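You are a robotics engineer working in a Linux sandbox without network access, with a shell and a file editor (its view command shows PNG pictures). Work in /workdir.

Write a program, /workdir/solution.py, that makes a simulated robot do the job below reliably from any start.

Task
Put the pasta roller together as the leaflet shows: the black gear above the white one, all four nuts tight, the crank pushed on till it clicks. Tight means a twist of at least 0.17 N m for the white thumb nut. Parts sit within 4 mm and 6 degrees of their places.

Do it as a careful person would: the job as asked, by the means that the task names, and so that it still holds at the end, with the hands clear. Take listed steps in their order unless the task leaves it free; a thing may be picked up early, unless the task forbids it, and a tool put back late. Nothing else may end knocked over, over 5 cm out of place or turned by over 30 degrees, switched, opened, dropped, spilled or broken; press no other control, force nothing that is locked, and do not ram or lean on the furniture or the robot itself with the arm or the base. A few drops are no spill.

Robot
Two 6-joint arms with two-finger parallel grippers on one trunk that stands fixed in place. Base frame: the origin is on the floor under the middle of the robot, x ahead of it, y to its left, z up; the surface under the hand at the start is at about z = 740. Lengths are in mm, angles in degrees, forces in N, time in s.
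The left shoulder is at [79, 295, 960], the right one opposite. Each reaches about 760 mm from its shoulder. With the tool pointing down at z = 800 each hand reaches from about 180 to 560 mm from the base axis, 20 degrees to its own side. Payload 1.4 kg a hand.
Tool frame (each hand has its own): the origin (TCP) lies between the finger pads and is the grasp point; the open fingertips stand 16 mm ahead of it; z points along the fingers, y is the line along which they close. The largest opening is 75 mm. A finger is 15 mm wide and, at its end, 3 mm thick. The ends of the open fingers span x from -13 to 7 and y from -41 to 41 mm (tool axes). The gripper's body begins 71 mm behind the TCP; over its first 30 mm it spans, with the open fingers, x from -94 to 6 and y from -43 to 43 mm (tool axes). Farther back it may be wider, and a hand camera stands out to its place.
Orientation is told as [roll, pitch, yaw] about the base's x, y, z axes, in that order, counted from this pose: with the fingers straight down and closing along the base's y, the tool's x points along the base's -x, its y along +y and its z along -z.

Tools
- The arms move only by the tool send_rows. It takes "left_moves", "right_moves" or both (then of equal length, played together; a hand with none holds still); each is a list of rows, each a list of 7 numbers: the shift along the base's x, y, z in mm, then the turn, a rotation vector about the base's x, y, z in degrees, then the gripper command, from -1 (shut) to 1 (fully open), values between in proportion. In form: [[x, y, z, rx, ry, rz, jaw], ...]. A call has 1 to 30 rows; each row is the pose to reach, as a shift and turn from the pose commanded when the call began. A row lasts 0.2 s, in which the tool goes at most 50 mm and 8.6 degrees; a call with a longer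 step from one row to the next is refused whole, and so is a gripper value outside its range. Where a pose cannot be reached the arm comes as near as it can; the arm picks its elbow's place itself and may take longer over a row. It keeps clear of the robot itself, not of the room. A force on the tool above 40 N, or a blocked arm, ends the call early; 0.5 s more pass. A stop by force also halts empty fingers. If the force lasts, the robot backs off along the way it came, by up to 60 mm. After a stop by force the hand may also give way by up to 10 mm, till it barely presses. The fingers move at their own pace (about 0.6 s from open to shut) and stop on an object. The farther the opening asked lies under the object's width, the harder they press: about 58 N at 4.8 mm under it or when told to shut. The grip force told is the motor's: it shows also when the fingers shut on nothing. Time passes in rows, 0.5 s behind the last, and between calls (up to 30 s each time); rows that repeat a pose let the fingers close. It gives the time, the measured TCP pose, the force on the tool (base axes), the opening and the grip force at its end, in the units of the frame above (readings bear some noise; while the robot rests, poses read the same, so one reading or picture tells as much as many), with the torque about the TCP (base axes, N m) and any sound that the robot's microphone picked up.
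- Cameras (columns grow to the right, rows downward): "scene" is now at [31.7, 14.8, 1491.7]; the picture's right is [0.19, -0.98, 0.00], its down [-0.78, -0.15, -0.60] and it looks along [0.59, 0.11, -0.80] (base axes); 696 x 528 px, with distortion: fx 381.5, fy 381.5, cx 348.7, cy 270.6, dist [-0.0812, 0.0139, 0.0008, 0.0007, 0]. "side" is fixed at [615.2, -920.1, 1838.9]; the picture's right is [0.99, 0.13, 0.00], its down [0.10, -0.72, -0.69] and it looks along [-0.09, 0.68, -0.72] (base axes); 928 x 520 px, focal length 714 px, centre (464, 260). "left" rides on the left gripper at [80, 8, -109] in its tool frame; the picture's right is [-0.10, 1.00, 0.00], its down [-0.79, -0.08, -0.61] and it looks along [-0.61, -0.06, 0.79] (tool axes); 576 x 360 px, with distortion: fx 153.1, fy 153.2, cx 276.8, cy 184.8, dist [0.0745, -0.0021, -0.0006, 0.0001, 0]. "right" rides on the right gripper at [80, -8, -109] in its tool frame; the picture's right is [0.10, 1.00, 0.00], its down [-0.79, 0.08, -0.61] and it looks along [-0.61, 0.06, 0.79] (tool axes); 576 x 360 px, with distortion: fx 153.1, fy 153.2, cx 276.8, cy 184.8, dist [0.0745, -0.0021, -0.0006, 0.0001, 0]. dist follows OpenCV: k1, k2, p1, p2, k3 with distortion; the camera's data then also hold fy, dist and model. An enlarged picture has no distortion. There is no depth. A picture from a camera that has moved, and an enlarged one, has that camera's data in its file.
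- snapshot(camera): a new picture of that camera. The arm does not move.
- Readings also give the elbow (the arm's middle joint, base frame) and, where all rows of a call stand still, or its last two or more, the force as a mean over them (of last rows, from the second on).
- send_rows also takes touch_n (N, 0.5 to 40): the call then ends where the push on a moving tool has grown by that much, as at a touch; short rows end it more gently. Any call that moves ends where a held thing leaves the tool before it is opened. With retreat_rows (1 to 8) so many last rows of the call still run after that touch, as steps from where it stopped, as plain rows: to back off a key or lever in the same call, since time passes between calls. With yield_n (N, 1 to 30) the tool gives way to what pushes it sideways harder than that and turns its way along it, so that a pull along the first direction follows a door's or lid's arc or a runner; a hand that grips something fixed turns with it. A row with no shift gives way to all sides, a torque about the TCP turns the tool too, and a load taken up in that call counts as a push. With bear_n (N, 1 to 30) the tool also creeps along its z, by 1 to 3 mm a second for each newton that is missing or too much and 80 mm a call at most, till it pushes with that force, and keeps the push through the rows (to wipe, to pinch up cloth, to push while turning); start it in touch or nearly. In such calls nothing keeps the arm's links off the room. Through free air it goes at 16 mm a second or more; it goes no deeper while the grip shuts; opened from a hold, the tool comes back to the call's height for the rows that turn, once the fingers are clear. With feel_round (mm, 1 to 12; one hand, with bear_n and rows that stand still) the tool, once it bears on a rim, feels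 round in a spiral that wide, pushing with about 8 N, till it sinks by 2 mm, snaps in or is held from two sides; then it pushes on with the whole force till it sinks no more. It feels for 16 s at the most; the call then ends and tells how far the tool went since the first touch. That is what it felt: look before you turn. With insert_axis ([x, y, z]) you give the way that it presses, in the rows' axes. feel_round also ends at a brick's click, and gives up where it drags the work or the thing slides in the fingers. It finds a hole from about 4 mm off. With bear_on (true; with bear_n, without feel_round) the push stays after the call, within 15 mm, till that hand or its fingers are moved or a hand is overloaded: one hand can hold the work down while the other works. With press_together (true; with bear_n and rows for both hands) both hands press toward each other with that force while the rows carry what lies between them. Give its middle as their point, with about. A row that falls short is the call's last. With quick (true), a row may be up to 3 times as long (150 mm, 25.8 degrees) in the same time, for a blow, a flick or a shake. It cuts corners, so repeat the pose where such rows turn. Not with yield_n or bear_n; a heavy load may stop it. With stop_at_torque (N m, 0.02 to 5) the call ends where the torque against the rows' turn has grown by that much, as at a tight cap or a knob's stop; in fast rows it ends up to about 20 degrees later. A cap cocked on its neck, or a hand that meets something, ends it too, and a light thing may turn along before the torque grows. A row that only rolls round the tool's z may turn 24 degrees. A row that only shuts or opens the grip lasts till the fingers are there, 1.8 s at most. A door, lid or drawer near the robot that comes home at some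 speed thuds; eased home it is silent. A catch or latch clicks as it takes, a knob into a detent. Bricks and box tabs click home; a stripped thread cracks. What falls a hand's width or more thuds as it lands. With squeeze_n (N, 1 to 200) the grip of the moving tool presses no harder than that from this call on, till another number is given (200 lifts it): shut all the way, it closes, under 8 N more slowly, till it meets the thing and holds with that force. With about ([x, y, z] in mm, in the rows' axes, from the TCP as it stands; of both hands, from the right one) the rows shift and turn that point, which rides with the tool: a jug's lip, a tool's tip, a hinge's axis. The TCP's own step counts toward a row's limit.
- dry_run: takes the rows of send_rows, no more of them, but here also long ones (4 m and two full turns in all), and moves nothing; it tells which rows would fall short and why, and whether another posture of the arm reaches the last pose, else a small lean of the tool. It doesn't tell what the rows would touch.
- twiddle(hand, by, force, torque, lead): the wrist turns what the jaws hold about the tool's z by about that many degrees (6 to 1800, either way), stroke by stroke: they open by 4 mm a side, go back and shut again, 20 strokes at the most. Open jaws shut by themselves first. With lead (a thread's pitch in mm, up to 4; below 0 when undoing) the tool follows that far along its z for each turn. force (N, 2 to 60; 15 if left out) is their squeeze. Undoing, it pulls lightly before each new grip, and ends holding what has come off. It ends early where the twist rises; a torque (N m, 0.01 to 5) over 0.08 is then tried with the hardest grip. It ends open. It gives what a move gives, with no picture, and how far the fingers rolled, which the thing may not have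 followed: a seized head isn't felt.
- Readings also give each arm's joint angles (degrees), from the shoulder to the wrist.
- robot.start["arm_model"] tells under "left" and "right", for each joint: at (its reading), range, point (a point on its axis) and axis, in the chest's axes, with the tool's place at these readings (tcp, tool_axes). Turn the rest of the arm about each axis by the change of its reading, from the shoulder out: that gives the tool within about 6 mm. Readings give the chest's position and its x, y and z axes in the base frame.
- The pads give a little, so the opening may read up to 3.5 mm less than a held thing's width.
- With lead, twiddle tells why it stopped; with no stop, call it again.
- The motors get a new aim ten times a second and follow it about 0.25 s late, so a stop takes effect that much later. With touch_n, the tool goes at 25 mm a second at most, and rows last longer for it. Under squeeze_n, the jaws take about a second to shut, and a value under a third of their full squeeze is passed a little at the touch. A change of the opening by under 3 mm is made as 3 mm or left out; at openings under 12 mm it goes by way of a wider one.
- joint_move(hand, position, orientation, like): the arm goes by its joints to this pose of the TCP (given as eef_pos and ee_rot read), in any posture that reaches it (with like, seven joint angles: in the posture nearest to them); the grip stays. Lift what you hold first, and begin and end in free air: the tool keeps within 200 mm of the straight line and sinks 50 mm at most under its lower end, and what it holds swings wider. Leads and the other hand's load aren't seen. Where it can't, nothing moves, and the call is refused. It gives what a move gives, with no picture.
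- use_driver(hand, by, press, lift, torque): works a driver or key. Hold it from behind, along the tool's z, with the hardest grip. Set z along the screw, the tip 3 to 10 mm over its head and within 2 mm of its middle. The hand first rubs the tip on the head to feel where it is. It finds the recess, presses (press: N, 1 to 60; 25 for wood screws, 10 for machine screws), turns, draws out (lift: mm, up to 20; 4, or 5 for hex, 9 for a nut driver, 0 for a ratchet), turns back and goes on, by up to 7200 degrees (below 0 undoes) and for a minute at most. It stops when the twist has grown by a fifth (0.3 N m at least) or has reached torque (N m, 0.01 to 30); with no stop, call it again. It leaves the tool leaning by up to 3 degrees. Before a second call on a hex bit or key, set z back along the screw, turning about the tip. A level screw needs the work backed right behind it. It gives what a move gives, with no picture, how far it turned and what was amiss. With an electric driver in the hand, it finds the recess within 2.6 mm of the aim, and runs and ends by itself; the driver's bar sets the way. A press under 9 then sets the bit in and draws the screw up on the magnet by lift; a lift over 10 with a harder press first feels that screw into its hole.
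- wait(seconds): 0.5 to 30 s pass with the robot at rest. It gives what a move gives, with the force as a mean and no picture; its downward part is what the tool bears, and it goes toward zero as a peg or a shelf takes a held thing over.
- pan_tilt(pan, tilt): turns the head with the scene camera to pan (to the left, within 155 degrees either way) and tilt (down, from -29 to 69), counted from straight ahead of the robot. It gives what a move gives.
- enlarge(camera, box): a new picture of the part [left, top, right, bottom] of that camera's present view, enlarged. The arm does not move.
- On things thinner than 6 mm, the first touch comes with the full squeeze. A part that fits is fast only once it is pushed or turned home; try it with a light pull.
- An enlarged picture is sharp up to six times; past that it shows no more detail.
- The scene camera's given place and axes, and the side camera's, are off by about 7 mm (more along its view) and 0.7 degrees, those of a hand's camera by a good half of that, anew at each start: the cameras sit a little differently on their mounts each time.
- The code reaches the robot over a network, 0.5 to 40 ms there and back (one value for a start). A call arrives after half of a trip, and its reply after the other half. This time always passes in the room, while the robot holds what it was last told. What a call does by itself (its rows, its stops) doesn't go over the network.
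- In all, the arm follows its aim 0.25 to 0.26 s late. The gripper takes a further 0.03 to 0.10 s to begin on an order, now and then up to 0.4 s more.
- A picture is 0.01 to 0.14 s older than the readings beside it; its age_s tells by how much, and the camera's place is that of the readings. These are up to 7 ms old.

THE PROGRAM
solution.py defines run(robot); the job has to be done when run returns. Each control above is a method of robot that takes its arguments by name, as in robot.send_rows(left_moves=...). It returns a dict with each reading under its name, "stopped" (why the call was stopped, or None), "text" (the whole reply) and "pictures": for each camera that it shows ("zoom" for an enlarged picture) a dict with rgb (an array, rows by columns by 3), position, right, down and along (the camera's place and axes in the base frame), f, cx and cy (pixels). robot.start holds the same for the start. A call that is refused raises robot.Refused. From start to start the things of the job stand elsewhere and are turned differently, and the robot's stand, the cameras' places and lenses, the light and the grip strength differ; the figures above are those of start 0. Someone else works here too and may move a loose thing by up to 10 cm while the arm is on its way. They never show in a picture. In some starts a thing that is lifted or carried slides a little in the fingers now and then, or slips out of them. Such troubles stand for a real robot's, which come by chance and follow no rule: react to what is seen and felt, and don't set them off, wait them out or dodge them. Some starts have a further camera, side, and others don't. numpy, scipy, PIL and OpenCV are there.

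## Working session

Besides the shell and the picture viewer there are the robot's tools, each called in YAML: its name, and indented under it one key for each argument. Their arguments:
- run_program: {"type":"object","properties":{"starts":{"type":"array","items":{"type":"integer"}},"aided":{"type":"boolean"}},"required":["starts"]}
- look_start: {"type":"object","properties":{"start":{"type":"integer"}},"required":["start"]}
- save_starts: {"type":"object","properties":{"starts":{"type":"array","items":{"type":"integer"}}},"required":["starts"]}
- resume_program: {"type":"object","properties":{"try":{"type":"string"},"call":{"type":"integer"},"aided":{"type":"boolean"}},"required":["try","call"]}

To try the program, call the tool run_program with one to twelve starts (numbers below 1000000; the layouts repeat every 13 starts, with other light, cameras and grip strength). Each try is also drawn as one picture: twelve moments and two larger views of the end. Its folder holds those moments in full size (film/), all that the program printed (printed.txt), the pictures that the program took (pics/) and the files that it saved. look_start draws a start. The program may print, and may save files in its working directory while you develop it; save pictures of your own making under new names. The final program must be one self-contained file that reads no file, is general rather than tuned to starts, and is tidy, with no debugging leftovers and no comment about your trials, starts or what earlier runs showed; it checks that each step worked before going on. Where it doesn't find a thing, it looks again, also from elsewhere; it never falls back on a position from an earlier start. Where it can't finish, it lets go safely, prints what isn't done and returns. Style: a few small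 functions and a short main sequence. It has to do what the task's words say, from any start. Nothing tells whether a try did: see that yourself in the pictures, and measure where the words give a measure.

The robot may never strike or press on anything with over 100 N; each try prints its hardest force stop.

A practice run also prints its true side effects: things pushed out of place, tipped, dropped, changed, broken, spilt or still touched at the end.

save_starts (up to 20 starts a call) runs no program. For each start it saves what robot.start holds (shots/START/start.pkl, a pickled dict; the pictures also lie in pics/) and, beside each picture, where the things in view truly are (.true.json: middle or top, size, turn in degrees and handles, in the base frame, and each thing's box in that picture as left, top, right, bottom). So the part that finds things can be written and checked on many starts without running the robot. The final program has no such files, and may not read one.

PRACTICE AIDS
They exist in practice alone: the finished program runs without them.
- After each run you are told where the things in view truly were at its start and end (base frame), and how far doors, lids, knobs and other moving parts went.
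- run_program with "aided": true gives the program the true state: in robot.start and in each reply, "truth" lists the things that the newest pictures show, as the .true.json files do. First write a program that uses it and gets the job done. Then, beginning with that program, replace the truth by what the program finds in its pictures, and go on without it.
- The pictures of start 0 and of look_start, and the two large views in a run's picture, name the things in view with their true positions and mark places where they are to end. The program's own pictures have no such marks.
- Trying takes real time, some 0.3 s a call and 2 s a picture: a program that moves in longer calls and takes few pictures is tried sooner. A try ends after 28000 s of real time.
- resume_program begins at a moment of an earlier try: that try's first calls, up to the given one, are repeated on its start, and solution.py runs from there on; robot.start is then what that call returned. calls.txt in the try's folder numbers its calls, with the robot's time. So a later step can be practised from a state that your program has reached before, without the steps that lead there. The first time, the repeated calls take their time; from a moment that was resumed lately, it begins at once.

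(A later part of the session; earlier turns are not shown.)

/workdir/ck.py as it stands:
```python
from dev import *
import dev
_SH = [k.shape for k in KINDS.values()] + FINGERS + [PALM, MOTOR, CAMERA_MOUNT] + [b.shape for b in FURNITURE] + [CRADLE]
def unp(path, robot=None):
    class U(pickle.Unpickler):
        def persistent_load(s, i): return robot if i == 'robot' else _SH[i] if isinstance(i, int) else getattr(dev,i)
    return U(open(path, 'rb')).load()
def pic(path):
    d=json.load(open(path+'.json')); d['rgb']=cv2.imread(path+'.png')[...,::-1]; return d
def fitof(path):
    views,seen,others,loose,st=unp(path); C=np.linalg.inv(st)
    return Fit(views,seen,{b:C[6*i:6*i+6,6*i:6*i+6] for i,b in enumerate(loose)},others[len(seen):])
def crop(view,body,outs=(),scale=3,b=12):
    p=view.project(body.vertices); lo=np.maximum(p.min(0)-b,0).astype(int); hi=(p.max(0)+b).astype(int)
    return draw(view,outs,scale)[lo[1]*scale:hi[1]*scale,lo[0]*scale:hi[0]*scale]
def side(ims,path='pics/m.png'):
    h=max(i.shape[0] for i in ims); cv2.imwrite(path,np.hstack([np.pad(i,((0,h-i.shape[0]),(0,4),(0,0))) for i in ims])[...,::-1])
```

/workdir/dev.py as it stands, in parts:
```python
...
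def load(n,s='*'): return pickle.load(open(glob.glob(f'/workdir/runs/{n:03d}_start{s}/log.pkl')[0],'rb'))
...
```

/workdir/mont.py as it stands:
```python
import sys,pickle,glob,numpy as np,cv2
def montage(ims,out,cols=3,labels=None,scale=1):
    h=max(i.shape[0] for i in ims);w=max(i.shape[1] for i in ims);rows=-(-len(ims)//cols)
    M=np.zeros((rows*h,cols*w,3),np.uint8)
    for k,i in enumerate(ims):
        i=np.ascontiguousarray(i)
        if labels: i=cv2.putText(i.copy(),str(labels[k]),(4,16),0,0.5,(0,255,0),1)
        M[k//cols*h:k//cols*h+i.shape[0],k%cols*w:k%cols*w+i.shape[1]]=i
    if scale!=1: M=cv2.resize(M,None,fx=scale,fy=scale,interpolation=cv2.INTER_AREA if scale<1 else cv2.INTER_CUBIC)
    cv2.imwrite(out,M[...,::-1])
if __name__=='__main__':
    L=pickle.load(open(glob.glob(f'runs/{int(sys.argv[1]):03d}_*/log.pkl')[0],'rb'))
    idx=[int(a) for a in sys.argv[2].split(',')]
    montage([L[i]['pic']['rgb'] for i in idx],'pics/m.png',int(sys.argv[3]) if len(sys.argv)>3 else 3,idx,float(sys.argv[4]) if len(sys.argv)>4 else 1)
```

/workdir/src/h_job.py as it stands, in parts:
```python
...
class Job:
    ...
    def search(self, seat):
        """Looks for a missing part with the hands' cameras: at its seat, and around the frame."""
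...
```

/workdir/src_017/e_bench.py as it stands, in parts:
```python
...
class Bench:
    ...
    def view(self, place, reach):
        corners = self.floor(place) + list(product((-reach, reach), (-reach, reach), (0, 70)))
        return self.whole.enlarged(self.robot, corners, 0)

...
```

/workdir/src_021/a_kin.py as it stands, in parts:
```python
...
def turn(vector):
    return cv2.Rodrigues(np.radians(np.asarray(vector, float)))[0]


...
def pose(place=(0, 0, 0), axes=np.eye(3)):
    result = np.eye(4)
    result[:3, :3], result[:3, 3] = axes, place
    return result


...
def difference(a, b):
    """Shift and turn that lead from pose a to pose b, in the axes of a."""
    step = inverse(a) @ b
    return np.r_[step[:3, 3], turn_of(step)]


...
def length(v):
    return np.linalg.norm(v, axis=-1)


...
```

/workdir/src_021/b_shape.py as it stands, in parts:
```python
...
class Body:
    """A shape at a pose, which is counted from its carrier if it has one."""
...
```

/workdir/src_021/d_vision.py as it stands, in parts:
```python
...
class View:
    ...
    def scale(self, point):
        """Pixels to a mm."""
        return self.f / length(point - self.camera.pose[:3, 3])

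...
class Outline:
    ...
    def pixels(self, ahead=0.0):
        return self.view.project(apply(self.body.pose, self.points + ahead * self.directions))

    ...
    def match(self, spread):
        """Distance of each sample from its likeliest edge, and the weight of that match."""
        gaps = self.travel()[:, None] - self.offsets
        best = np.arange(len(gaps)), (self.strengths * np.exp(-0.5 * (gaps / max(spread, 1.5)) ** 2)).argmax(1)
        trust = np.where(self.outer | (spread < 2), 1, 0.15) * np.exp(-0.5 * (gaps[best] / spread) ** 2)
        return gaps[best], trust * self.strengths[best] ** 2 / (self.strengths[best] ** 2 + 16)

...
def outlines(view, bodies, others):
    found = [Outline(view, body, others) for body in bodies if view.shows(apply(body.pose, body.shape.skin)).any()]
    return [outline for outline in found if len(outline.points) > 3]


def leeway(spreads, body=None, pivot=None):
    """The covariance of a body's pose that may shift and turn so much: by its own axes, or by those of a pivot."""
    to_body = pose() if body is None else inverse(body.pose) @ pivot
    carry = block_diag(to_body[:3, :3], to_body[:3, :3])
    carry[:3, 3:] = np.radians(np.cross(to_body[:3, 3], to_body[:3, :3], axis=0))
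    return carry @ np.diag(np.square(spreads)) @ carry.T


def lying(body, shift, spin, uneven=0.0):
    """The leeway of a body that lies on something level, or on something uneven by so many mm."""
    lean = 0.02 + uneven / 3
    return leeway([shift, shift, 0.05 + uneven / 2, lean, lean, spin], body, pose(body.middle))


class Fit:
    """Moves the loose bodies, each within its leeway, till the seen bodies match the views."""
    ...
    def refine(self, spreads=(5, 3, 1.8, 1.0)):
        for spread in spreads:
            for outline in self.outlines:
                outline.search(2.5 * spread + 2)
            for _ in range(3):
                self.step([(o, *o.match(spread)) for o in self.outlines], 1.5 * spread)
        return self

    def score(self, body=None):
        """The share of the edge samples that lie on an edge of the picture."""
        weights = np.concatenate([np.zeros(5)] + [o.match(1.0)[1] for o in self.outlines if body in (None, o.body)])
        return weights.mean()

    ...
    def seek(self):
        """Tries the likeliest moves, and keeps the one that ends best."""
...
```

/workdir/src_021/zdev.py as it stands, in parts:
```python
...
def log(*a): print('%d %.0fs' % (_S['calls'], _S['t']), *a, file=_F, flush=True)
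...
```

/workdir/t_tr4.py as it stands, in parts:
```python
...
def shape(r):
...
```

```bash
cd /workdir && W=135 ./lg 21 28 362 400 'fit (left|right) frame' | cut -d' ' -f1,3- ; echo ...; W=135 ./lg 21 28 505 531 'fit (left|right) frame' | cut -d' ' -f1,3-
```

```text
362 fit right block f396 score 0.68/0.68 [0.09 0.13 -2.75 -1.05 -0.19 1.15]
362 CONFIRM block 0.68 7 [0.09 0.13 -2.75 -1.05 -0.19 1.15] False
362 CK 10
362 STEP 10
362 plan black roller [490 409 769] 'left' 32 [0  0  0.37] [-0. 0. -1] 'q' [9. 44. 93. 37. 1. -105] 'to' [342. 82. 847] [-45. 28. 
363 go r 18 [218 -457 1012] err [0.7 -0.3 4.5] w 29.8 F [2 -1 2] M -0.03
364 go l 21 [490 413 815] err [-0.3 1.1 -1.3] w 52.5 F [2 0 2] M 0.0
366 fit left black roller f233 score 0.55/0.67 [-1.24 1.9 0.62 -0.6 0.18 0.13] [2.96 0.84 -0.03 -0 0 0.03]
367 go l 8 [491 410 770] err [-1.1 -0.5 -0.1] w 52.5 F [2 1 1] M 0.02
368 grip l 0 31.5 57.9
369 go l 26 [341 83 884] err [-0.9 -0.6 -1] w 31.5 F [2 -2 -2] M 0.01
371 GAP [-1.28 -1.77 12.7] [-0.79 -0.65 0.32]
371 fit left black roller f210 score 0.63/0.63 [0.68 -0.31 -1.35 -0.01 1.8 -0.19]
371 fit left black roller f210 score 0.71/0.71 [-1.78 -0.29 -1.19 -0.01 0.69 -0.13]
372 go l 7 [342 80 875] err [-0.4 -0.1 -0.6] w 31.5 F [2 1 -2] M -0.04
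372 GAP [0.15 -0.42 4.44] [-0.13 -0.28 0.01]
373 go l 5 [342 80 867] err [0.1 -0.7 0.6] w 31.5 F [1 1 -1] M 0.02
373 GAP [0.59 0.36 -2.41] [-0.03 -0.28 0.01]
374 go l 5 [342 81 866] err [-3.9 1.7 -4.9] w 31.5 F [0 -0 -0] M 0.0
374 GAP [-2.93 -4.55 -9.25] [-1.18 0.56 0.42]
375 go l 5 [338 83 880] err [-0.9 1.1 -1.6] w 31.5 F [-0 1 -6] M 0.01
375 GAP [-4.04 -5.29 8.49] [-0.49 0.26 -0.02]
377 GAP [-3.23 -4.37 8.18] [-0.55 0.01 0.09]
377 fit left black roller f212 score 0.70/0.70 [0.15 0.13 -0.5 0.02 -0.24 -0.17]
377 fit left black roller f212 score 0.59/0.59 [-1.49 -0.22 3.59 -0.07 2.81 0.02]
378 go l 8 [342 80 876] err [-1.1 0.1 -0.5] w 31.5 F [-0 -0 -3] M -0.07
378 GAP [-0.14 -0.88 4.51] [-0.31 0.02 0.11]
379 go l 5 [342 80 868] err [-0.2 -0.3 1.2] w 31.4 F [0 0 -2] M 0.0
379 GAP [0.33 0.57 -1.73] [-0.22 0.1 -0.18]
380 go l 5 [341 80 867] err [-3.3 0.9 -5.6] w 31.4 F [2 -1 -3] M -0.04
380 GAP [-0.31 -4.24 -9.25] [-0.91 0.35 0.29]
381 go l 4 [342 80 849] err [-0.7 -1.1 5.9] w 31.4 F [0 -1 7] M -0.04
381 GAP [1.16 0.07 -16.11] [-0.25 -0.09 -0.45]
383 GAP [0.51 -0.65 -14.7] [-0.26 0.19 -0.47]
384 go l 12 [342 78 849] err [-0 -0.4 6.1] w 31.4 F [-2 7 7] M -0.07
384 GAP [2.13 -0.25 -15.94] [0.39 -0.36 0.13]
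385 go l 4 [343 80 849] err [-0.4 0.4 6.7] w 31.4 F [-2 1 6] M 0.1
385 GAP [-0.35 0.33 -15.31] [0.46 0.08 0.13]
387 GAP [-0.75 0.39 -14.76] [0.56 0.14 0.19]
388 go l 5 [343 80 881] err [-1.3 0.1 -1.7] w 31.4 F [1 -2 -5] M 0.05
388 GAP [-0.79 -0.18 8.19] [-0.39 0.02 -0.2]
390 GAP [0.62 0.59 6.29] [-0.38 -0.16 -0.4]
390 fit left black roller f212 score 0.69/0.69 [0.35 0.06 -0.18 0.03 -4.14 0.47]
390 fit left black roller f212 score 0.70/0.70 [0.39 0.08 -0.21 0.04 -4.17 0.47]
391 go l 11 [342 81 876] err [-0.5 -0.3 -0] w 31.4 F [1 -0 -3] M 0.01
391 GAP [0.3 0.17 5.04] [-0.17 -0.22 0.15]
392 go l 5 [342 81 868] err [-0.6 -0.2 -0.3] w 31.4 F [2 -1 -1] M 0.05
392 GAP [0.07 0.04 -3.29] [-0.19 -0.23 -0.05]
393 go l 5 [342 81 849] err [-1.4 -1.3 5.8] w 31.2 F [1 0 6] M -0.03
393 GAP [1.16 -0.71 -16.21] [-0.17 -0.21 -0.05]
395 GAP [-0.91 -0.48 -14.75] [-0.15 -0.13 -0.03]
396 go l 12 [341 78 849] err [-0.1 -0.8 6.6] w 31.2 F [-1 5 6] M -0.01
396 GAP [2.4 -0.39 -15.45] [0.62 -0.5 0.04]
397 go l 4 [342 80 849] err [-0.3 -0 7.2] w 31.2 F [-2 -1 7] M 0.08
397 GAP [-0.14 0.39 -14.8] [0.55 -0.15 -0.04]
399 GAP [0.28 0.1 -14.69] [0.66 0.03 0.08]
400 go l 5 [343 80 881] err [-1.3 0.5 -2.7] w 31.2 F [-2 1 -6] M 0.05
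400 GAP [-0.3 -0.57 7.25] [-0.36 0.2 -0.27]
...
505 go l 4 [342 80 849] err [-0.1 -2.3 6.4] w 31.0 F [-1 -0 5] M 0.04
505 GAP [2.29 0.64 -15.59] [0.17 -0.41 0.12]
507 GAP [2.26 0.27 -15.33] [0.13 -0.61 0.03]
508 go l 5 [343 78 881] err [-1.8 1.8 -3.2] w 31.0 F [-2 1 -5] M -0.02
508 GAP [0.61 -1.01 6.69] [-0.41 0.18 0.05]
510 GAP [2.17 0.96 6.4] [-0.37 -0.03 -0.01]
510 fit left black roller f200 score 0.64/0.64 [-0.2 -0.1 -1.45 -0.03 -2.23 0.32]
510 fit left black roller f200 score 0.65/0.65 [-1.56 0.41 -7.95 0.15 -10.01 -0.46]
511 go l 9 [342 81 878] err [-0.8 0.4 0.3] w 31.0 F [-1 -0 -3] M -0.03
511 GAP [-0.33 -0.21 5.35] [-0.15 -0.3 0.47]
512 go l 5 [342 81 870] err [-0.7 0.4 -0.4] w 31.0 F [-1 2 -3] M 0.02
512 GAP [-0.14 -0.02 -3.39] [-0.26 -0.11 0.09]
513 go l 5 [342 81 851] err [0.3 -3.5 3.9] w 31.0 F [2 -2 6] M 0.05
513 GAP [3.72 1.21 -18.12] [-0.12 -0.92 0.09]
515 GAP [1.46 0.6 -16.59] [0.05 -1.05 0.28]
516 go l 12 [341 78 851] err [-0.9 -1.4 4.3] w 31.0 F [2 3 6] M -0.02
516 GAP [3.45 -1.05 -17.72] [0.26 -0.68 0.2]
517 go l 3 [342 79 851] err [-1.5 0.2 5.2] w 31.0 F [-4 3 4] M 0.09
517 GAP [0.05 -0.74 -16.78] [0.12 -0.02 0.14]
519 GAP [1.06 -0.58 -16.57] [0.2 -0.19 0.04]
520 go l 5 [341 79 883] err [-1.2 1.8 -1.3] w 31.0 F [-2 3 -5] M -0.02
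520 GAP [-0.49 -1.13 8.64] [-0.17 0.5 -0.23]
522 GAP [1.3 0.34 8.37] [-0.11 0.22 -0.22]
522 fit left black roller f199 score 0.60/0.60 [-0.27 0.25 -0.89 0.06 -1.03 0.24]
522 fit left black roller f199 score 0.60/0.60 [-0.35 0.18 -1.88 0.03 -2.38 0.35]
523 go l 8 [341 81 879] err [0.1 0.6 -1.1] w 31.0 F [2 -2 -2] M 0.01
523 GAP [-0.37 0.84 3.92] [-0.08 0.04 0.26]
524 go l 5 [341 80 871] err [-0.4 -0.8 -0.7] w 31.0 F [-0 -0 -3] M -0.02
524 GAP [1.23 -0.12 -3.63] [-0.07 0.16 0.06]
525 go l 5 [341 80 852] err [0.9 -1.6 3.4] w 31.0 F [3 -5 5] M 0.08
525 GAP [1.96 1.24 -18.53] [-0.12 -0.24 0.03]
528 go l 5 [341 70 890] err [-1.7 1.1 -0.5] w 38.1 F [-0 1 -1] M -0.04
529 go l 15 [341 83 902] err [0.2 -0.6 0.3] w 38.1 F [-0 -0 2] M -0.01
531 fit left black roller f239 score 0.71/0.71 [-0.21 1.27 -5.42 0.14 -4.06 -1.02]
531 CONFIRM black roller 0.71 28 [-0.21 1.27 -5.42 0.14 -4.06 -1.02] False
531 CK 11
531 STEP 11
531 plan bridge [564 336 753] 'left' 18 [0  -20  17.6] [0. 0. -1] 'q' [6. 60. 62. 51. 1. 78] 'to' [345. 162. 855] [-26. 16. 111. 
```

```bash
cd /workdir && W=200 ./lg 21 28 274 362 'fit (left|right) frame| go |GAP|TEXT' | cut -d' ' -f1,3-; ls runs/021_start28/v | grep -E "^(2[7-9]|3[0-6])[0-9].jpg|scene0(2[7-9]|3[0-6])" | tr '\n' ' '; cat vm.py
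```

```text
274 fit right block f390 score 0.83/0.83 [-0.17 0.07 0.87 -0.33 0.33 0.23]
274 CONFIRM block 0.83 1 [-0.17 0.07 0.87 -0.33 0.33 0.23] False
274 CK 9
274 STEP 9
274 plan block [439 -291 765] 'right' 23 [0. 0. 30] [0. 0. -1] 'q' [-0. 42. 94. 42. 3. -2] 'to' [338. 2. 820] [42. 40. 80. 58. 3. -48] cost 3
277 fit right block f521 score 0.74/0.74 [-0.39 0.01 -0 0.12 0.32 -0.21] [-0.47 -1.14 -0 -0 -0 0.43]
279 grip r 0 22.7 58.0
280 SETBACK stopped in row 7 right hand: the held thing left the tool; the commanded pose is now the measured one
291 found block
291 found block [390 -304 753 -6 67 -2 66]
291 plan block [390 -304 753] 'right' 28 [-8.03 0  30.92] [0.67 0  -0.74] 'q' [0. 60. 74. 69. -2. -4] 'to' [310. -210. 740] [38. 23. 136. 28. -38. -105] cost 50
294 fit right block f528 score 0.23/0.32 [-2.42 -0.1 -0.78 -0.01 -0.09 0.06] [-2.79 3.51 -1.57 -0.03 1.99 1.01]
294 SETBACK the block does not show where it was
305 found block
305 found block [390 -304 753 -5 67 0 67]
305 plan block [390 -304 753] 'right' 28 [-8.03 0  30.92] [0.67 0  -0.74] 'q' [0. 61. 73. 70. -1. -2] 'to' [310. -210. 740] [38. 23. 136. 28. -38. -104] cost 49
308 fit right block f527 score 0.26/0.36 [-2.45 0.06 -0.67 -0.01 -0.09 0.04] [-3.43 4.31 -1.1 1.76 2.45 1.78]
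308 SETBACK the block does not show where it was
319 found block
319 found block
330 found block [386 -298 757 59 63 77 72]
330 plan block [386 -298 757] 'right' 23 [0  2.97 24.68] [0  -0.74 -0.67] 'q' [0. 65. 69. 75. 1. -0] 'to' [290. -100. 740] [22. 30. 128. 26. 51. 98] cost 57
333 fit right block f518 score 0.70/0.70 [-2.95 -0.28 -1.2 0 -0.09 0.1] [-0.47 1.62 2.12 -1.32 -0.3 -0.43]
335 grip r 0 22.7 57.9
342 fit right block f521 score 0.66/0.66 [1.82 0.87 -0.02 0 -0.01 0.98]
342 fit right block f521 score 0.75/0.66 [-1.1 0.97 0.58 0.74 -0.39 -0.57] [0.28 -2.95 0.01 0 -0 -0.5]
342 plan block [284 -101 757] 'right' 23 [0. 0. 30] [0. 0. -1] 'q' [33. 22. 132. 24. 3. -96] 'to' [338. 2. 820] [42. 40. 81. 57. 4. -48] cost 3
345 fit right block f526 score 0.56/0.57 [-0.57 -1.59 -1.12 -0.2 0.22 0.01] [-1.96 -0.39 -0 0 -0 0.6]
347 grip r 0 22.7 57.9
350 fit right block f384 score 0.62/0.62 [-0.11 -0.01 -0.19 1.03 0.11 -0.35]
350 fit right block f384 score 0.62/0.62 [-0.12 0 0.03 1.69 0.12 -0.14]
362 fit right block f396 score 0.68/0.68 [0.09 0.13 -2.75 -1.05 -0.19 1.15]
362 CONFIRM block 0.68 7 [0.09 0.13 -2.75 -1.05 -0.19 1.15] False
362 CK 10
362 STEP 10
362 plan black roller [490 409 769] 'left' 32 [0  0  0.37] [-0. 0. -1] 'q' [9. 44. 93. 37. 1. -105] 'to' [342. 82. 847] [-45. 28. 100. 46. 0. -52] cost 0
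274.jpg 277.jpg 294.jpg 308.jpg 333.jpg 342.jpg 345.jpg 350.jpg 362.jpg 366.jpg scene0287.pic scene0288.pic scene0289.pic scene0290.pic scene0291.pic scene0301.pic scene0302.pic scene0303.pic scene0304.pic scene0305.pic scene0315.pic scene0316.pic scene0317.pic scene0318.pic scene0319.pic scene0320.pic scene0321.pic scene0322.pic scene0323.pic scene0324.pic scene0325.pic scene0326.pic scene0327.pic scene0328.pic scene0329.pic scene0330.pic import sys,glob,cv2
from mont import montage
# vm.py run start:call,call start:call ... [cols]
ims=[];L=[];cols=3;sc=1
for a in sys.argv[2:]:
    if a[0]=='x': sc=float(a[1:]); continue
    if ':' not in a: cols=int(a); continue
    s,c=a.split(':'); d='runs/%03d_start%s/v/'%(int(sys.argv[1]),s)
    al=sorted(int(f.split('/')[-1][:-4]) for f in glob.glob(d+'*.jpg'))
    for k in (al if not c else c.split(',')):
        k=int(k); k=al[k] if k<0 else min(al,key=lambda x:abs(x-k))
        ims.append(cv2.imread(d+'%d.jpg'%k)[...,::-1]); L.append(f'{s}:{k}')
montage(ims,'pics/m.png',cols,L,sc)
```

```bash
cd /workdir && python - <<'E'
from ck import *
ims=[]
for c in (277,294,333,342,345,350,362):
    f=fitof(f'runs/021_start28/v/{c}_block.pkl').seek(); v=f.views[0]; b=f.seen[0]
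    ims.append(np.vstack([crop(v,b,[],2,14),crop(v,b,[o for o in f.outlines if o.body is b],2,14)]))
side(ims)
E
```

```text
(no output)
```

View /workdir/pics/m.png

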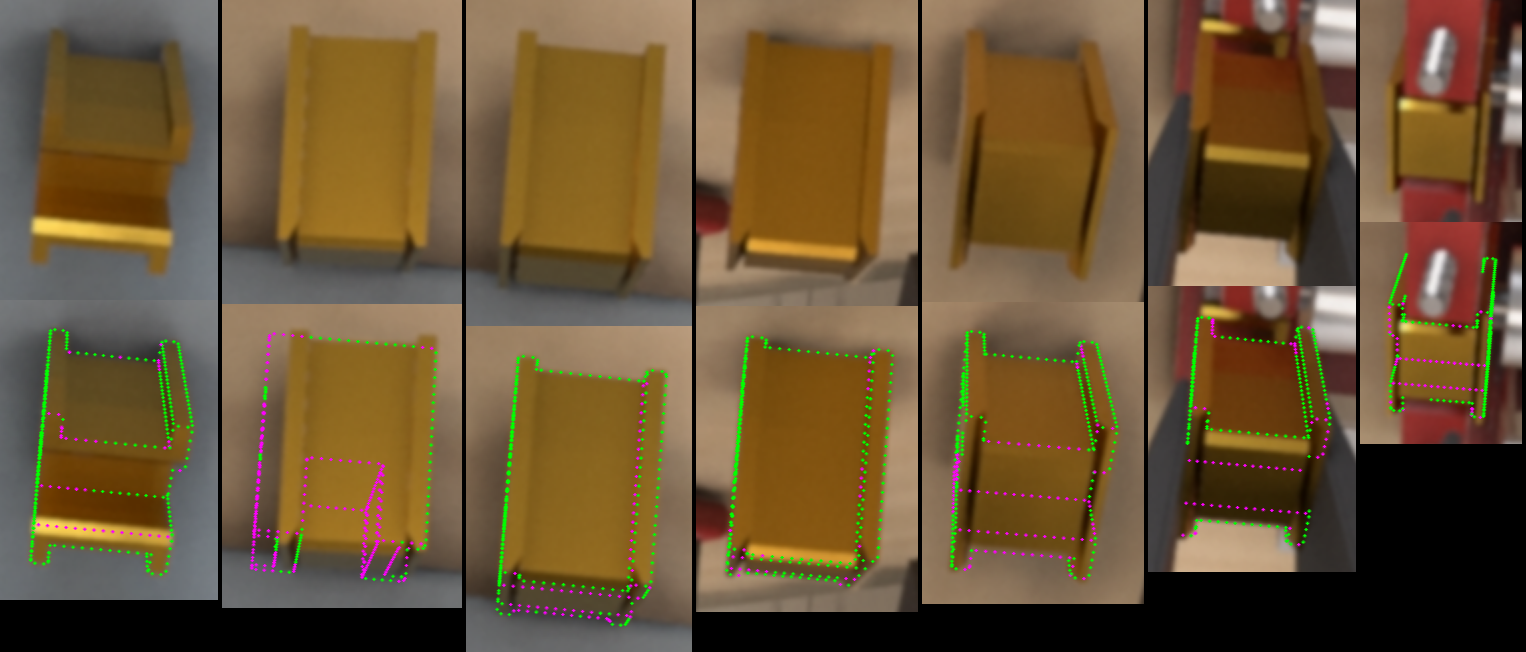

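```bash
cd /workdir && cat > t_flip.py <<'E'
from ck import *
R={}
for p in sorted(glob.glob('runs/02[01]_*/v/*_block.pkl')+glob.glob('runs/02[01]_*/v/*_nut.pkl'))[int(sys.argv[1])::2]:
    f=fitof(p); b=f.seen[0]
    if len(f.loose)<2: continue
    f.seek(); v=f.views[0]
    if f.score(b)<0.4: continue
    others=[o for o in f.others if o is not b]; sc=[]
    for t in (0*X,180*X):
        c=Body(b.shape,b.pose@pose(b.shape.middle,turn(t))@pose(-b.shape.middle))
        sc.append(Fit([v],[c],{c:lying(c,2,3,2)},others).seek().score())
    R.setdefault(b.name,[]).append((round(sc[0]-sc[1],2),round(sc[0],2),p[14:-4].split('_')[0].replace('/v/',':')))
for k,v in R.items(): v.sort(); print(k,len(v),[(float(a),float(b),c) for a,b,c in v[:8]],v[len(v)//2][0])
E
(python t_flip.py 0 > /tmp/s0.txt 2>&1 & python t_flip.py 1 > /tmp/s1.txt 2>&1; wait) ; cat /tmp/s0.txt /tmp/s1.txt
cat > t_down.py <<'E'
from ck import *
import re
for d in sorted(glob.glob('runs/02[01]_*')):
    t=0; out=[]
    for l in open(d+'/log.txt'):
        if 'TWIST' in l: t=1
        if 'CONFIRM nut' in l and t:
            t=0; o=[]
            for lee in ([0.5,0.5,4,0.5,0.5,1],[0.2,0.2,4,0.2,0.2,1]):
                views,seen,others,loose,st=unp(d+'/v/%s_nut.pkl'%l.split()[0]); b=seen[0]; p0=b.pose; b.local=pose(2*Z)@p0
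                f=Fit(views,[b],{b:leeway(lee)},others[1:]).seek(); o.append('%.1f'%difference(p0,b.pose)[2])
            out.append('/'.join(o)+'(%.2f)'%f.score())
    print(d[-2:],*out)
E
python t_down.py
```

```text
block 38 [(-0.08, 0.68, '25:250'), (-0.07, 0.69, '24:163'), (-0.06, 0.66, '31:163'), (-0.05, 0.75, '29:341'), (-0.04, 0.61, '35:183'), (-0.04, 0.7, '34:166'), (-0.04, 0.7, '34:236'), (-0.04, 0.75, '28:277')] -0.0
nut 44 [(0.08, 0.53, '33:418'), (0.09, 0.53, '33:330'), (0.09, 0.58, '26:440'), (0.09, 0.59, '26:747'), (0.09, 0.63, '35:566'), (0.1, 0.53, '32:437'), (0.1, 0.64, '27:342'), (0.1, 0.65, '29:458')] 0.13
block 39 [(-0.08, 0.58, '28:345'), (-0.07, 0.68, '28:200'), (-0.07, 0.69, '33:167'), (-0.05, 0.66, '27:164'), (-0.04, 0.71, '28:333'), (-0.03, 0.74, '34:296'), (-0.03, 0.75, '32:177'), (-0.03, 0.77, '34:240')] 0.0
nut 46 [(0.01, 0.52, '34:389'), (0.06, 0.6, '26:610'), (0.07, 0.59, '34:481'), (0.07, 0.63, '27:516'), (0.08, 0.58, '25:391'), (0.09, 0.55, '35:446'), (0.09, 0.59, '27:422'), (0.09, 0.61, '33:587')] 0.12
24 -0.1/0.1(0.79) 0.7/0.5(0.80) 0.7/0.4(0.72) 0.8/0.5(0.71)
25 1.1/1.1(0.77) 0.2/0.1(0.81) 0.4/0.2(0.77) 0.1/0.0(0.78)
26 -0.1/0.5(0.74) 1.0/0.5(0.71) -0.6/-0.2(0.81) 0.5/0.6(0.80)
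29 0.9/0.7(0.76) 0.3/0.4(0.75) 0.4/0.1(0.77) 0.1/0.1(0.76)
27 -1.2/-0.7(0.78) 0.2/0.2(0.82) -1.1/-0.6(0.81) -0.0/0.1(0.77)
28
30 0.6/0.4(0.77) 1.1/0.7(0.76) 5.5/5.0(0.73) 0.0/0.1(0.81)
31 1.3/1.0(0.73) 1.2/1.1(0.72) -0.2/0.0(0.76) 0.6/0.2(0.71)
32 0.1/0.2(0.76) 0.4/0.4(0.79) 0.1/-0.1(0.77) 2.2/1.8(0.75)
33 1.3/0.8(0.76) 0.3/0.4(0.76) 1.3/1.0(0.76) 0.4/0.3(0.72)
34 -0.6/0.4(0.76) 0.1/0.4(0.78) 5.2/5.6(0.75) -1.0/-0.1(0.74)
35 -0.9/-0.2(0.76) 0.3/0.2(0.77) 4.0/3.7(0.78) 1.7/0.5(0.70)
```

```bash
cd /workdir && W=170 ./lg 21 34 255 300 'fit (left|right) frame| go |GAP|TEXT' | cut -d' ' -f1,3- | head -20; echo; W=150 ./lg 21 28 147 156 | cut -d' ' -f1,3-; echo;  W=150 ./lg 21 31 233 240 | cut -d' ' -f1,3-; echo;  W=150 ./lg 21 33 417 423 | cut -d' ' -f1,3-; grep -h "^237 \|^421 " runs/021_start3[13]/log.txt | grep TEXT | cut -c1-400;  grep -h "^151 " runs/021_start28/log.txt | grep TEXT
```

```text
255 fit left block f391 score 0.67/0.67 [0.05 -0.7 2.06 -0.76 -0.07 -0.46]
255 CONFIRM block 0.67 4 [0.05 -0.7 2.06 -0.76 -0.07 -0.46] False
255 CK 9
255 STEP 9
255 plan block [442 -85 765] 'right' 23 [0. 0. 30] [0. 0. -1] 'q' [26. 57. 66. 59. -1. -30] 'to' [344. 14. 820] [43. 45. 72. 66. -1. -47] cost 3
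259 fit right block f526 score 0.78/0.70 [-1.69 -0.37 1.4 -0.17 0.46 0.33] [0.45 -1.14 -0.01 -0 0 -0.34]
261 grip r 0 22.8 58.0
262 SETBACK stopped in row 7 right hand: the held thing left the tool; the commanded pose is now the measured one
273 found block [435 -127 760 55 77 -55 73]
276 fit right block f505 score 0.69/0.71 [-0.01 -0.39 0.27 0.15 0.35 -0.04] [0.02 0.88 0.24 0.55 -0 -0]
280 fit right block f490 score 0.78/0.78 [0.03 -5.89 -1.14 0.03 0 0]
280 fit right block f490 score 0.77/0.71 [-0.41 0.69 0.29 0.16 0.11 -0.01] [0.03 0.34 -0.65 -0.04 0 -0]
280 plan block [430 -127 760] 'right' 28 [-7.29 -1.14 30.09] [0.67 0.1  -0.74] 'q' [9. 46. 98. 42. 47. 94] 'to' [310. -320. 740] [27. 38. 132. 28. -41. 56] cost 76
283 fit right block f569 score 0.71/0.67 [-1.66 0.54 -0.99 -0.11 0.39 -0.02] [-0.51 -0.94 0.3 0.29 0.02 -0.2]
286 grip r 0 27.5 58.2
293 fit right block f563 score 0.76/0.76 [0.98 -3.38 -0 -0 -0 1.3]
293 fit right block f563 score 0.77/0.77 [0.14 0.06 -0.06 0.09 -0.28 0.07] [-0.09 -0.01 -0 -0 -0 0.04]
293 plan block [308 -322 757] 'right' 23 [0. 0. 30] [0. 0. -1] 'q' [-5. 26. 127. 30. -2. 3] 'to' [345. 14. 820] [43. 45. 71. 66. -1. -47] cost 3
296 fit right block f526 score 0.73/0.73 [0.27 0.62 -0.89 -0.02 0.12 0] [1.32 0.46 -0 0 0 -0.33]
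298 grip r 0 22.8 57.7

147 fit left frame f305 score 0.76/0.70 [0.17 -0.23 0.14 0.02 -0.22 0.01] [0.13 0.16 0 0 0 0.01]
147 fit left feed table f305 score 0.91/0.91 [-0.71 0.11 -0.85 0.07 0.08 0.03]
147 CONFIRM feed table 0.91 2 [-0.71 0.11 -0.85 0.07 0.08 0.03] False
147 CK 4
147 STEP 4
147 plan feed table [656 469 785] 'left' 50 [-25. 0. 66] [0.3  -0.21 -0.93] 'q' [5. 73. 33. 53. 18. -105] 'to' [310. 500. 740] [16. 17. 135. 13. 
148 go l 21 [645 429 860] err [-0.4 2 -0.1] w 73.8 F [-11 -1 -0] M 0.02
150 fit left feed table f285 score 0.61/0.64 [-3.38 -7.28 -1.87 -0.11 0.15 0.56] [1.91 -6.48 -0 -0 -0 1.77]
151 TEXT send_rows stopped in row 7 left hand: the force on the tool passed its limit at 40 N the readings are from after the stop; the commanded
151 SETBACK stopped in row 7 left hand: the force on the tool passed its limit at 40 N the readings are from after the stop; the commanded pose i
154 go l 21 [217 442 1009] err [-2 -1 2] w 73.8 F [2 2 2] M -0.04

233 go l 26 [285 -102 810] err [-0.8 0.4 -0.4] w 41.4 F [-0 -1 2] M -0.01
235 fit left block f517 score 0.70/0.70 [-0.02 -0.07 1.05 0.16 0.23 -0] [-0.04 -0.13 0 0 0 0.15]
236 TEXT send_rows left hand out of reach approached as far as the arm can: row 5 row 5: the arm would meet the robot's body; short by 3.0 mm and
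237 SETBACK a pose was out of reach
240 go l 26 [233 461 1010] err [-0 -0.6 0.8] w 41.4 F [2 2 2] M -0.01

418 fit right nut f590 score 0.51/0.51 [-0.46 0.62 0 -0 0 7.41]
418 fit right nut f590 score 0.53/0.53 [-0.07 -0.13 0.99 0.07 -0.1 -0] [0.14 -0.51 0 -0 0 -9.61]
418 plan nut [284 -105 748] 'left' 23.5 [0  -0  17.5] [-0. 0. -1] 'q' [-68. 54. 77. 46. -4. -86] 'to' [313. 164. 871] [-26. 12. 112. 52. -3. 23] 
419 go r 26 [231 -449 1010] err [-1.1 -2.3 -1.5] w 29.7 F [0 0 -2] M 0.04
420 TEXT send_rows left hand out of reach approached as far as the arm can: row 26 row 26: the arm would meet the robot's body; short by 6.0 mm a
421 SETBACK a pose was out of reach
151 301s TEXT send_rows stopped in row 7 (left hand): the force on the tool passed its limit at 40 N (the readings are from after the stop); the commanded pose is now the measured one
```

```bash
cd /workdir && python - <<'E'
from ck import *
np.set_printoptions(precision=1)
for d in sorted(glob.glob('runs/02[01]_*')):
    M=pickle.load(open(d+'/mov.pkl','rb'))
    L=[s for m in M if m[0]=='left' for s in [m[5]]]; R=[m[5] for m in M if m[0]=='right']
    print(d[-2:],min(L,key=lambda q:q[0]),max(R,key=lambda q:q[0]))
E
grep -h " plan " runs/021_start31/log.txt | awk '$1>225 && $1<260' | cut -c1-220;  grep -h " plan " runs/021_start33/log.txt | awk '$1>410 && $1<440' | cut -c1-220; grep -c "meet the robot" runs/01[5-9]*/log.txt | grep -v ":0"
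cat > t_flip.py <<'E'
from ck import *
R={}
def own(o,other):
    o.search(5); w=o.match(1.0)[1]
    far=length(o.pixels()[:,None]-other.pixels()).min(1)>1.3*o.view.scale(o.body.middle)
    return w[far]
for p in sorted(glob.glob('runs/02[01]_*/v/*_block.pkl')+glob.glob('runs/02[01]_*/v/*_nut.pkl'))[int(sys.argv[1])::2]:
    f=fitof(p); b=f.seen[0]
    if len(f.loose)<2: continue
    f.seek(); v=f.views[0]
    if f.score(b)<0.4: continue
    others=[o for o in f.others if o is not b]; sc=[]
    c=Body(b.shape,b.pose@pose(b.shape.middle,turn(180*X))@pose(-b.shape.middle))
    A,B=[Fit([v],[x],{x:lying(x,1,2,2)},others).refine((2,1)).outlines[0] for x in (b,c)]
    a,bb=own(A,B),own(B,A)
    R.setdefault(b.name,[]).append((round(a.mean()-bb.mean(),2),'%.2f*%d %.2f*%d'%(a.mean(),len(a),bb.mean(),len(bb)),p[14:-4].split('_')[0].replace('/v/',':')))
for k,v in R.items(): v.sort(); print(k,len(v),[(float(a),b,c) for a,b,c in v[:6]],v[len(v)//2][:2])
E
(python t_flip.py 0 > /tmp/s0.txt 2>&1 & python t_flip.py 1 > /tmp/s1.txt 2>&1; wait) ; cat /tmp/s0.txt /tmp/s1.txt | grep -v -i "warn\|ret = \|R.setdef"
```

```text
24 [-66.8  55.6  73.6  50.7  -1.3 -82.8] [ 68.5  56.5  43.1  73.2 -12.  108.4]
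25 [ -68.2   55.5   76.1   47.3    0.  -100.3] [ 65.1  52.8  46.2  65.5 -22.1 -58.9]
26 [-64.2  59.3  67.8  58.2  -1.6 -93. ] [ 55.3  29.5  84.4  70.7   0.7 109.1]
29 [-66.9  57.4  63.4  59.5  -2.4 -83.4] [ 69.7  49.8  52.8  57.8 -30.8 -59.3]
27 [-68.1  56.7  69.4  54.3   2.1 -85.5] [54.  34.  78.2 72.5  2.  67.9]
28 [-65.1  53.5  77.7  44.    0.8 -90. ] [ 66.2  60.8  37.2  76.2  -8.2 108.3]
30 [-66.8  55.9  74.9  50.6  -1.  -83.6] [ 69.6  53.3  49.8  68.8 -12.4 114.2]
31 [-69.4  51.4  70.8  56.9   1.4 -79.6] [ 55.9  25.5  97.   61.2   1.3 112.3]
32 [ -67.    50.5   83.2   44.7   -1.4 -106.3] [ 70.1  59.4  44.2  72.5  -9.6 113.3]
33 [-64.4  53.8  77.   46.5  -3.2 -87.7] [ 69.6  54.4  46.9  71.2 -11.1 110.9]
34 [-67.7  53.   72.5  54.3   0.6 -87.8] [ 55.1  28.6  92.7  62.5  -1.3 111.5]
35 [-65.7  56.9  72.5  53.4   1.2 -84.2] [ 69.   50.1  57.   61.9 -12.6 114.7]
231 458s  plan block [ 285. -102.  757.] ('left', 23, array([ 0.,  0., 30.]), array([ 0.,  0., -1.]), 'q', array([-69.,  54.,  73.,  51.,   1., -79.]), 'to', array([344., 164., 820.]), array([-26.,  22., 109.,  48.,   1.
249 483s  plan block [ 286. -103.  757.] ('left', 23, array([ 0.,  0., 30.]), array([ 0.,  0., -1.]), 'q', array([-69.,  55.,  72.,  51.,   1., -78.]), 'to', array([344., 163., 820.]), array([-26.,  22., 109.,  48.,   1.
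418 817s  plan nut [ 284. -105.  748.] ('left', 23.5, array([ 0. , -0. , 17.5]), array([-0.,  0., -1.]), 'q', array([-68.,  54.,  77.,  46.,  -4., -86.]), 'to', array([313., 164., 871.]), array([-26.,  12., 112.,  52.,  
431 842s  plan nut [ 281. -106.  748.] ('left', 23.5, array([ 0. , -0. , 21.5]), array([-0.,  0., -1.]), 'q', array([-63.,  64.,  56.,  57.,  -4.,   1.]), 'to', array([312., 164., 871.]), array([-39.,   4., 121.,  52.,  
runs/015_start11/log.txt:8
runs/015_start2/log.txt:5
runs/015_start3/log.txt:6
runs/015_start7/log.txt:11
block 38 [(0.08, '0.08*28 0.00*1', '35:183'), (0.09, '0.09*28 0.00*2', '31:163'), (0.11, '0.11*29 0.00*2', '24:163'), (0.11, '0.21*34 0.09*3', '34:236'), (0.15, '0.15*27 0.00*1', '25:250'), (0.17, '0.17*28 0.00*2', '29:341')] (np.float64(0.56), '0.56*36 0.00*4')
nut 44 [(0.22, '0.44*81 0.21*85', '32:437'), (0.29, '0.44*88 0.15*88', '33:330'), (0.29, '0.55*79 0.26*75', '27:342'), (0.32, '0.56*93 0.24*94', '26:747'), (0.32, '0.66*89 0.34*90', '25:395'), (0.33, '0.46*88 0.12*87', '33:418')] (np.float64(0.41), '0.67*90 0.26*90')
block 39 [(-0.67, '0.15*37 0.82*5', '28:345'), (0.09, '0.29*36 0.20*3', '34:296'), (0.11, '0.11*29 0.00*2', '27:164'), (0.11, '0.11*29 0.00*2', '28:200'), (0.11, '0.11*29 0.00*2', '33:167'), (0.39, '0.39*36 0.00*4', '32:177')] (np.float64(0.54), '0.54*35 0.00*4')
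nut 46 [(0.31, '0.52*88 0.21*87', '27:592'), (0.33, '0.58*94 0.25*91', '35:354'), (0.34, '0.57*80 0.23*80', '26:754'), (0.35, '0.57*64 0.22*64', '27:422'), (0.36, '0.54*87 0.18*88', '34:389'), (0.37, '0.56*87 0.19*86', '27:516')] (np.float64(0.41), '0.68*88 0.27*87')
```

```bash
cd /workdir && for f in runs/01[3-9]*/log.txt runs/02*/log.txt; do awk -v f=$f '/ plan /{p=$4" "$5" "$6" "$7" "$8; n=0} / go /{n++} /TEXT.*left the tool/{if(n<8)print f, $1, p, "moves since plan:", n, $7,$8}' $f; done; echo; for f in runs/02*/log.txt; do awk -v f=$f '/ plan /{p=$4; g=0} /grip . 0 /{g=1} /fit (left|right)/{ if(g==1 && $5!="frame"){g=2; next} if(g==2 && $5!="frame"){g=0; print f,$0}}' $f; done | sed -e 's/runs.0//' -e 's/_start/:/' -e 's/.log.txt//' -e 's/\[/[ /' -e 's/feed table/table/' -e 's/ roller/_roller/' | awk '{x=$11; z=$13; r=$15; if (x>3||x<-3||z>3||z<-3||r>6||r<-6) print $1,$2,$6,$9,$11,$12,$13,$14,$15}'
```

```text
runs/014_start3/log.txt 306 block [444. -70. 765.] ('right', moves since plan: 3 row 5
runs/014_start5/log.txt 230 nut [ 290. -100. 748.] moves since plan: 0 far: 1
runs/018_start13/log.txt 409 feed table [342. 426. 765.] moves since plan: 4 row 3
runs/018_start23/log.txt 331 nut [ 489. -267. 756.] moves since plan: 3 row 22
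runs/021_start28/log.txt 280 block [ 439. -291. 765.] moves since plan: 2 row 7
runs/021_start34/log.txt 262 block [442. -85. 765.] ('right', moves since plan: 3 row 7

20:29 254 table 0.79/0.79 3.25 -0.04 -2.26 -0.08 -2.7
20:29 346 block 0.63/0.63 -0.64 3.31 -3.39 1.69 1.3
21:28 111 tray 0.51/0.51 -3.11 -0.28 0.28 -0.05 0.84
21:28 462 black_roller 0.59/0.59 0.33 0.16 -6.77 -0.03 -4.95
21:30 591 nut 0.70/0.70 -1.76 2.72 -3.01 1.7 0.6
21:31 117 table 0.85/0.85 4.39 -0.07 -0.64 0.07 -3.28
21:31 141 table 0.74/0.74 -3.57 -2.31 -0.29 0.14 -0.18
21:31 541 nut 0.71/0.71 0.03 -1.76 -3.18 -1.1 0.31
21:32 94 tray 0.63/0.63 -3.96 0.05 0.3 -0.23 0.06
21:33 145 table 0.53/0.54 1.48 -0.4 -4. 0.21 -0.01
21:34 108 table 0.70/0.70 -8.42 -0.43 -13.5 -0.52 8.81
21:34 301 block 0.67/0.67 0. 0.47 -6.31 1.98 -0.04
```

```bash
cd /workdir && python - <<'E'
import glob,re,numpy as np
np.set_printoptions(precision=1,suppress=True)
R={}
for f in glob.glob('runs/02[01]_*/log.txt'):
    for l in open(f):
        m=re.search(r'CONFIRM ([a-z ]+) ([\d.]+) (\d+) \[(.*)\] (\w+)',l)
        if m: R.setdefault(m[1],[]).append([float(m[2]),int(m[3])/10,*map(float,m[4].split()),m[5]=='True'])
for k,v in R.items():
    v=np.array(v); print(k,len(v),'score min %.2f aside max %.1f'%(v[:,0].min(),v[:,1].max()),'min',v[:,2:8].min(0),'max',v[:,2:8].max(0),'red',v[:,8].sum())
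E
W=140 ./lg 21 34 700 760 'fit (left|right) frame' | cut -d' ' -f1,3- | head -50
```

```text
tray 12 score min 0.79 aside max 0.9 min [-0.8 -0.6 -1.  -0.3 -0.7 -0.2] max [ 0.7  0.7 -0.1  0.7  0.8  0.1] red 0.0
feed table 24 score min 0.73 aside max 1.2 min [-2.3 -1.4 -1.9 -0.7 -0.4 -0.4] max [1.3 1.4 0.8 1.5 0.7 0.5] red 0.0
block 48 score min 0.53 aside max 1.8 min [-1.  -1.7 -2.8 -3.6 -2.5 -0.9] max [1.4 1.5 4.7 2.2 6.  1.1] red 1.0
white roller 12 score min 0.76 aside max 1.7 min [-3.4 -0.6  1.1 -0.1  1.4 -0.2] max [-0.9 -0.3  4.1  0.   2.3  0.5] red 0.0
black roller 12 score min 0.63 aside max 2.8 min [-2.6 -0.3 -5.4 -0.1 -4.1 -1.3] max [0.2 1.3 3.3 0.2 2.4 0.1] red 0.0
bridge 23 score min 0.68 aside max 1.5 min [-0.4 -1.5 -1.2 -3.3 -4.5 -0.2] max [0.7 1.4 3.3 1.3 4.1 1.1] red 0.0
nut 88 score min 0.71 aside max 2.5 min [-1.5 -1.2 -2.2 -2.8 -2.1 -0.3] max [1.  1.7 5.9 2.3 2.2 0.7] red 0.0
700 fit right nut f402 score 0.80/0.80 [-0.49 0.52 -1.68 -1.18 -0.66 -0.15]
700 CONFIRM nut 0.80 0 [-0.49 0.52 -1.68 -1.18 -0.66 -0.15] False
700 CK 17
700 STEP 17
700 plan crank [622 -254 759] 'right' 7 [20.5  20.46 7.95] [0  0.41 -0.91] 'q' [6. 66. 52. 41. -4. -11] 'to' [345. 1. 846] [44. 27. 10
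701 go r 18 [594 -238 808] err [-0.5 -3.3 -3.3] w 22.3 F [5 2 1] M -0.01
703 fit right crank f473 score 0.62/0.69 [1.44 2.46 -1.98 0.07 0.24 -0.13] [-1.79 -0.1 -0.02 -0 0.01 0.79]
704 go r 9 [613 -237 767] err [-1.4 -1.1 1.2] w 22.3 F [-13 -0 5] M -0.05
705 grip r 0 6.1 58.3
706 go r 23 [367 -50 854] err [-1.4 -1.3 -0.3] w 6.1 F [0 -0 1] M -0.01
708 GAP [2.26 -0.49 16.53] [-1.52 -1.09 -0.66]
708 fit right crank f449 score 0.84/0.84 [0.54 0.71 -0.02 0.47 -0.02 1.5]
708 fit right crank f449 score 0.84/0.84 [0.5 0.88 -0.17 0.48 -0.08 1.48]
709 go r 10 [364 -40 855] err [-0.7 -2.6 -3.3] w 6.1 F [-2 -3 -0] M 0.05
709 GAP [3.51 -1.44 8.66] [-1.84 -1.74 -0.78]
710 go r 10 [365 -40 857] err [-1.7 -2.3 -3] w 6.1 F [-3 -3 -1] M 0.02
710 GAP [1.11 -1.52 8.19] [-1.72 -1.56 -0.78]
711 go r 9 [366 -40 858] err [-0.3 -2.3 -3.3] w 6.1 F [-2 -3 -1] M 0.04
711 GAP [0.75 0.71 8.16] [-1.72 -1.56 -0.87]
712 go r 7 [366 -32 858] err [-1.8 -2.9 -3.5] w 6.1 F [1 -1 -0] M 0.09
712 GAP [0.51 -1.19 0.81] [-1.7 -1.85 -0.94]
713 go r 13 [367 -33 859] err [-0.4 4.2 -1] w 6.1 F [2 1 -2] M 0.07
713 GAP [-2.94 1.47 -5.35] [-2.28 -0.2 -0.53]
714 go r 12 [365 -27 857] err [-0.1 -1.9 1.4] w 6.1 F [0 -7 -2] M 0.12
714 GAP [-2.92 -0.16 -4.51] [-2.05 -1.24 -0.1]
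715 go r 12 [366 -28 857] err [-1.5 0.1 1.4] w 6.1 F [-2 -3 -1] M 0.07
715 GAP [-3.02 -1 -5.52] [-2.59 -0.87 -0.46]
716 go r 14 [366 -27 857] err [-0.8 -1 0.7] w 6.1 F [-3 -5 1] M 0.09
716 GAP [-2.19 0.15 -5.52] [-2.3 -1.04 -0.26]
718 GAP [-2.13 2.83 -2.01] [-1.64 -1.28 -0.39]
718 fit right crank f429 score 0.87/0.87 [0.15 -0.24 -0.06 -0.18 -0.29 0.92]
718 fit right crank f429 score 0.87/0.87 [0.15 -0.22 -0.08 -0.19 -0.34 0.89]
719 go r 15 [364 -29 857] err [1.6 -2.3 -0.5] w 6.1 F [6 -2 -0] M 0.06
719 GAP [-1.19 1.25 -0.66] [-1.89 -1.49 -0.53]
720 go r 13 [364 -30 857] err [1 -0.8 -1.2] w 6.1 F [6 -2 0] M 0.09
720 GAP [-0.27 0.79 -0.85] [-2.18 -1.5 -0.41]
721 go r 13 [363 -30 859] err [1.4 -1.1 -2.6] w 6.1 F [7 -2 -2] M 0.05
721 GAP [-0.71 0.49 -0.79] [-1.93 -1.59 -0.33]
722 go r 13 [364 -30 857] err [0.8 -0.7 -2.2] w 6.1 F [5 -2 -1] M 0.03
722 GAP [0.16 0.03 -1.11] [-2.16 -1.59 -0.42]
724 GAP [-0.05 0.65 -1.76] [-2.12 -1.55 -0.38]
724 fit right crank f439 score 0.87/0.87 [-0.02 -0.04 -0 0.02 -0.03 0.08]
724 fit right crank f439 score 0.87/0.87 [-0.03 -0.04 -0.01 0.02 -0.03 0.08]
725 go r 14 [364 -30 857] err [0.1 -0.6 -2.3] w 6.1 F [5 -1 -1] M 0.05
725 GAP [0.92 -0.01 -2.35] [-1.82 -1.1 -0.45]
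726 go r 11 [366 -29 859] err [3.8 6.1 -2.2] w 6.1 F [-5 -4 -11] M 0.09
726 GAP [-2.16 5.83 -9.75] [-2.28 0.74 0.46]
727 go r 5 [370 -43 860] err [2 0.7 0.6] w 6.1 F [2 3 -0] M -0.02
727 GAP [-5.85 8.59 9.8] [-1.08 -0.82 -0.36]
729 GAP [-5.89 5.99 6.83] [-1.16 -0.68 -0.54]
```

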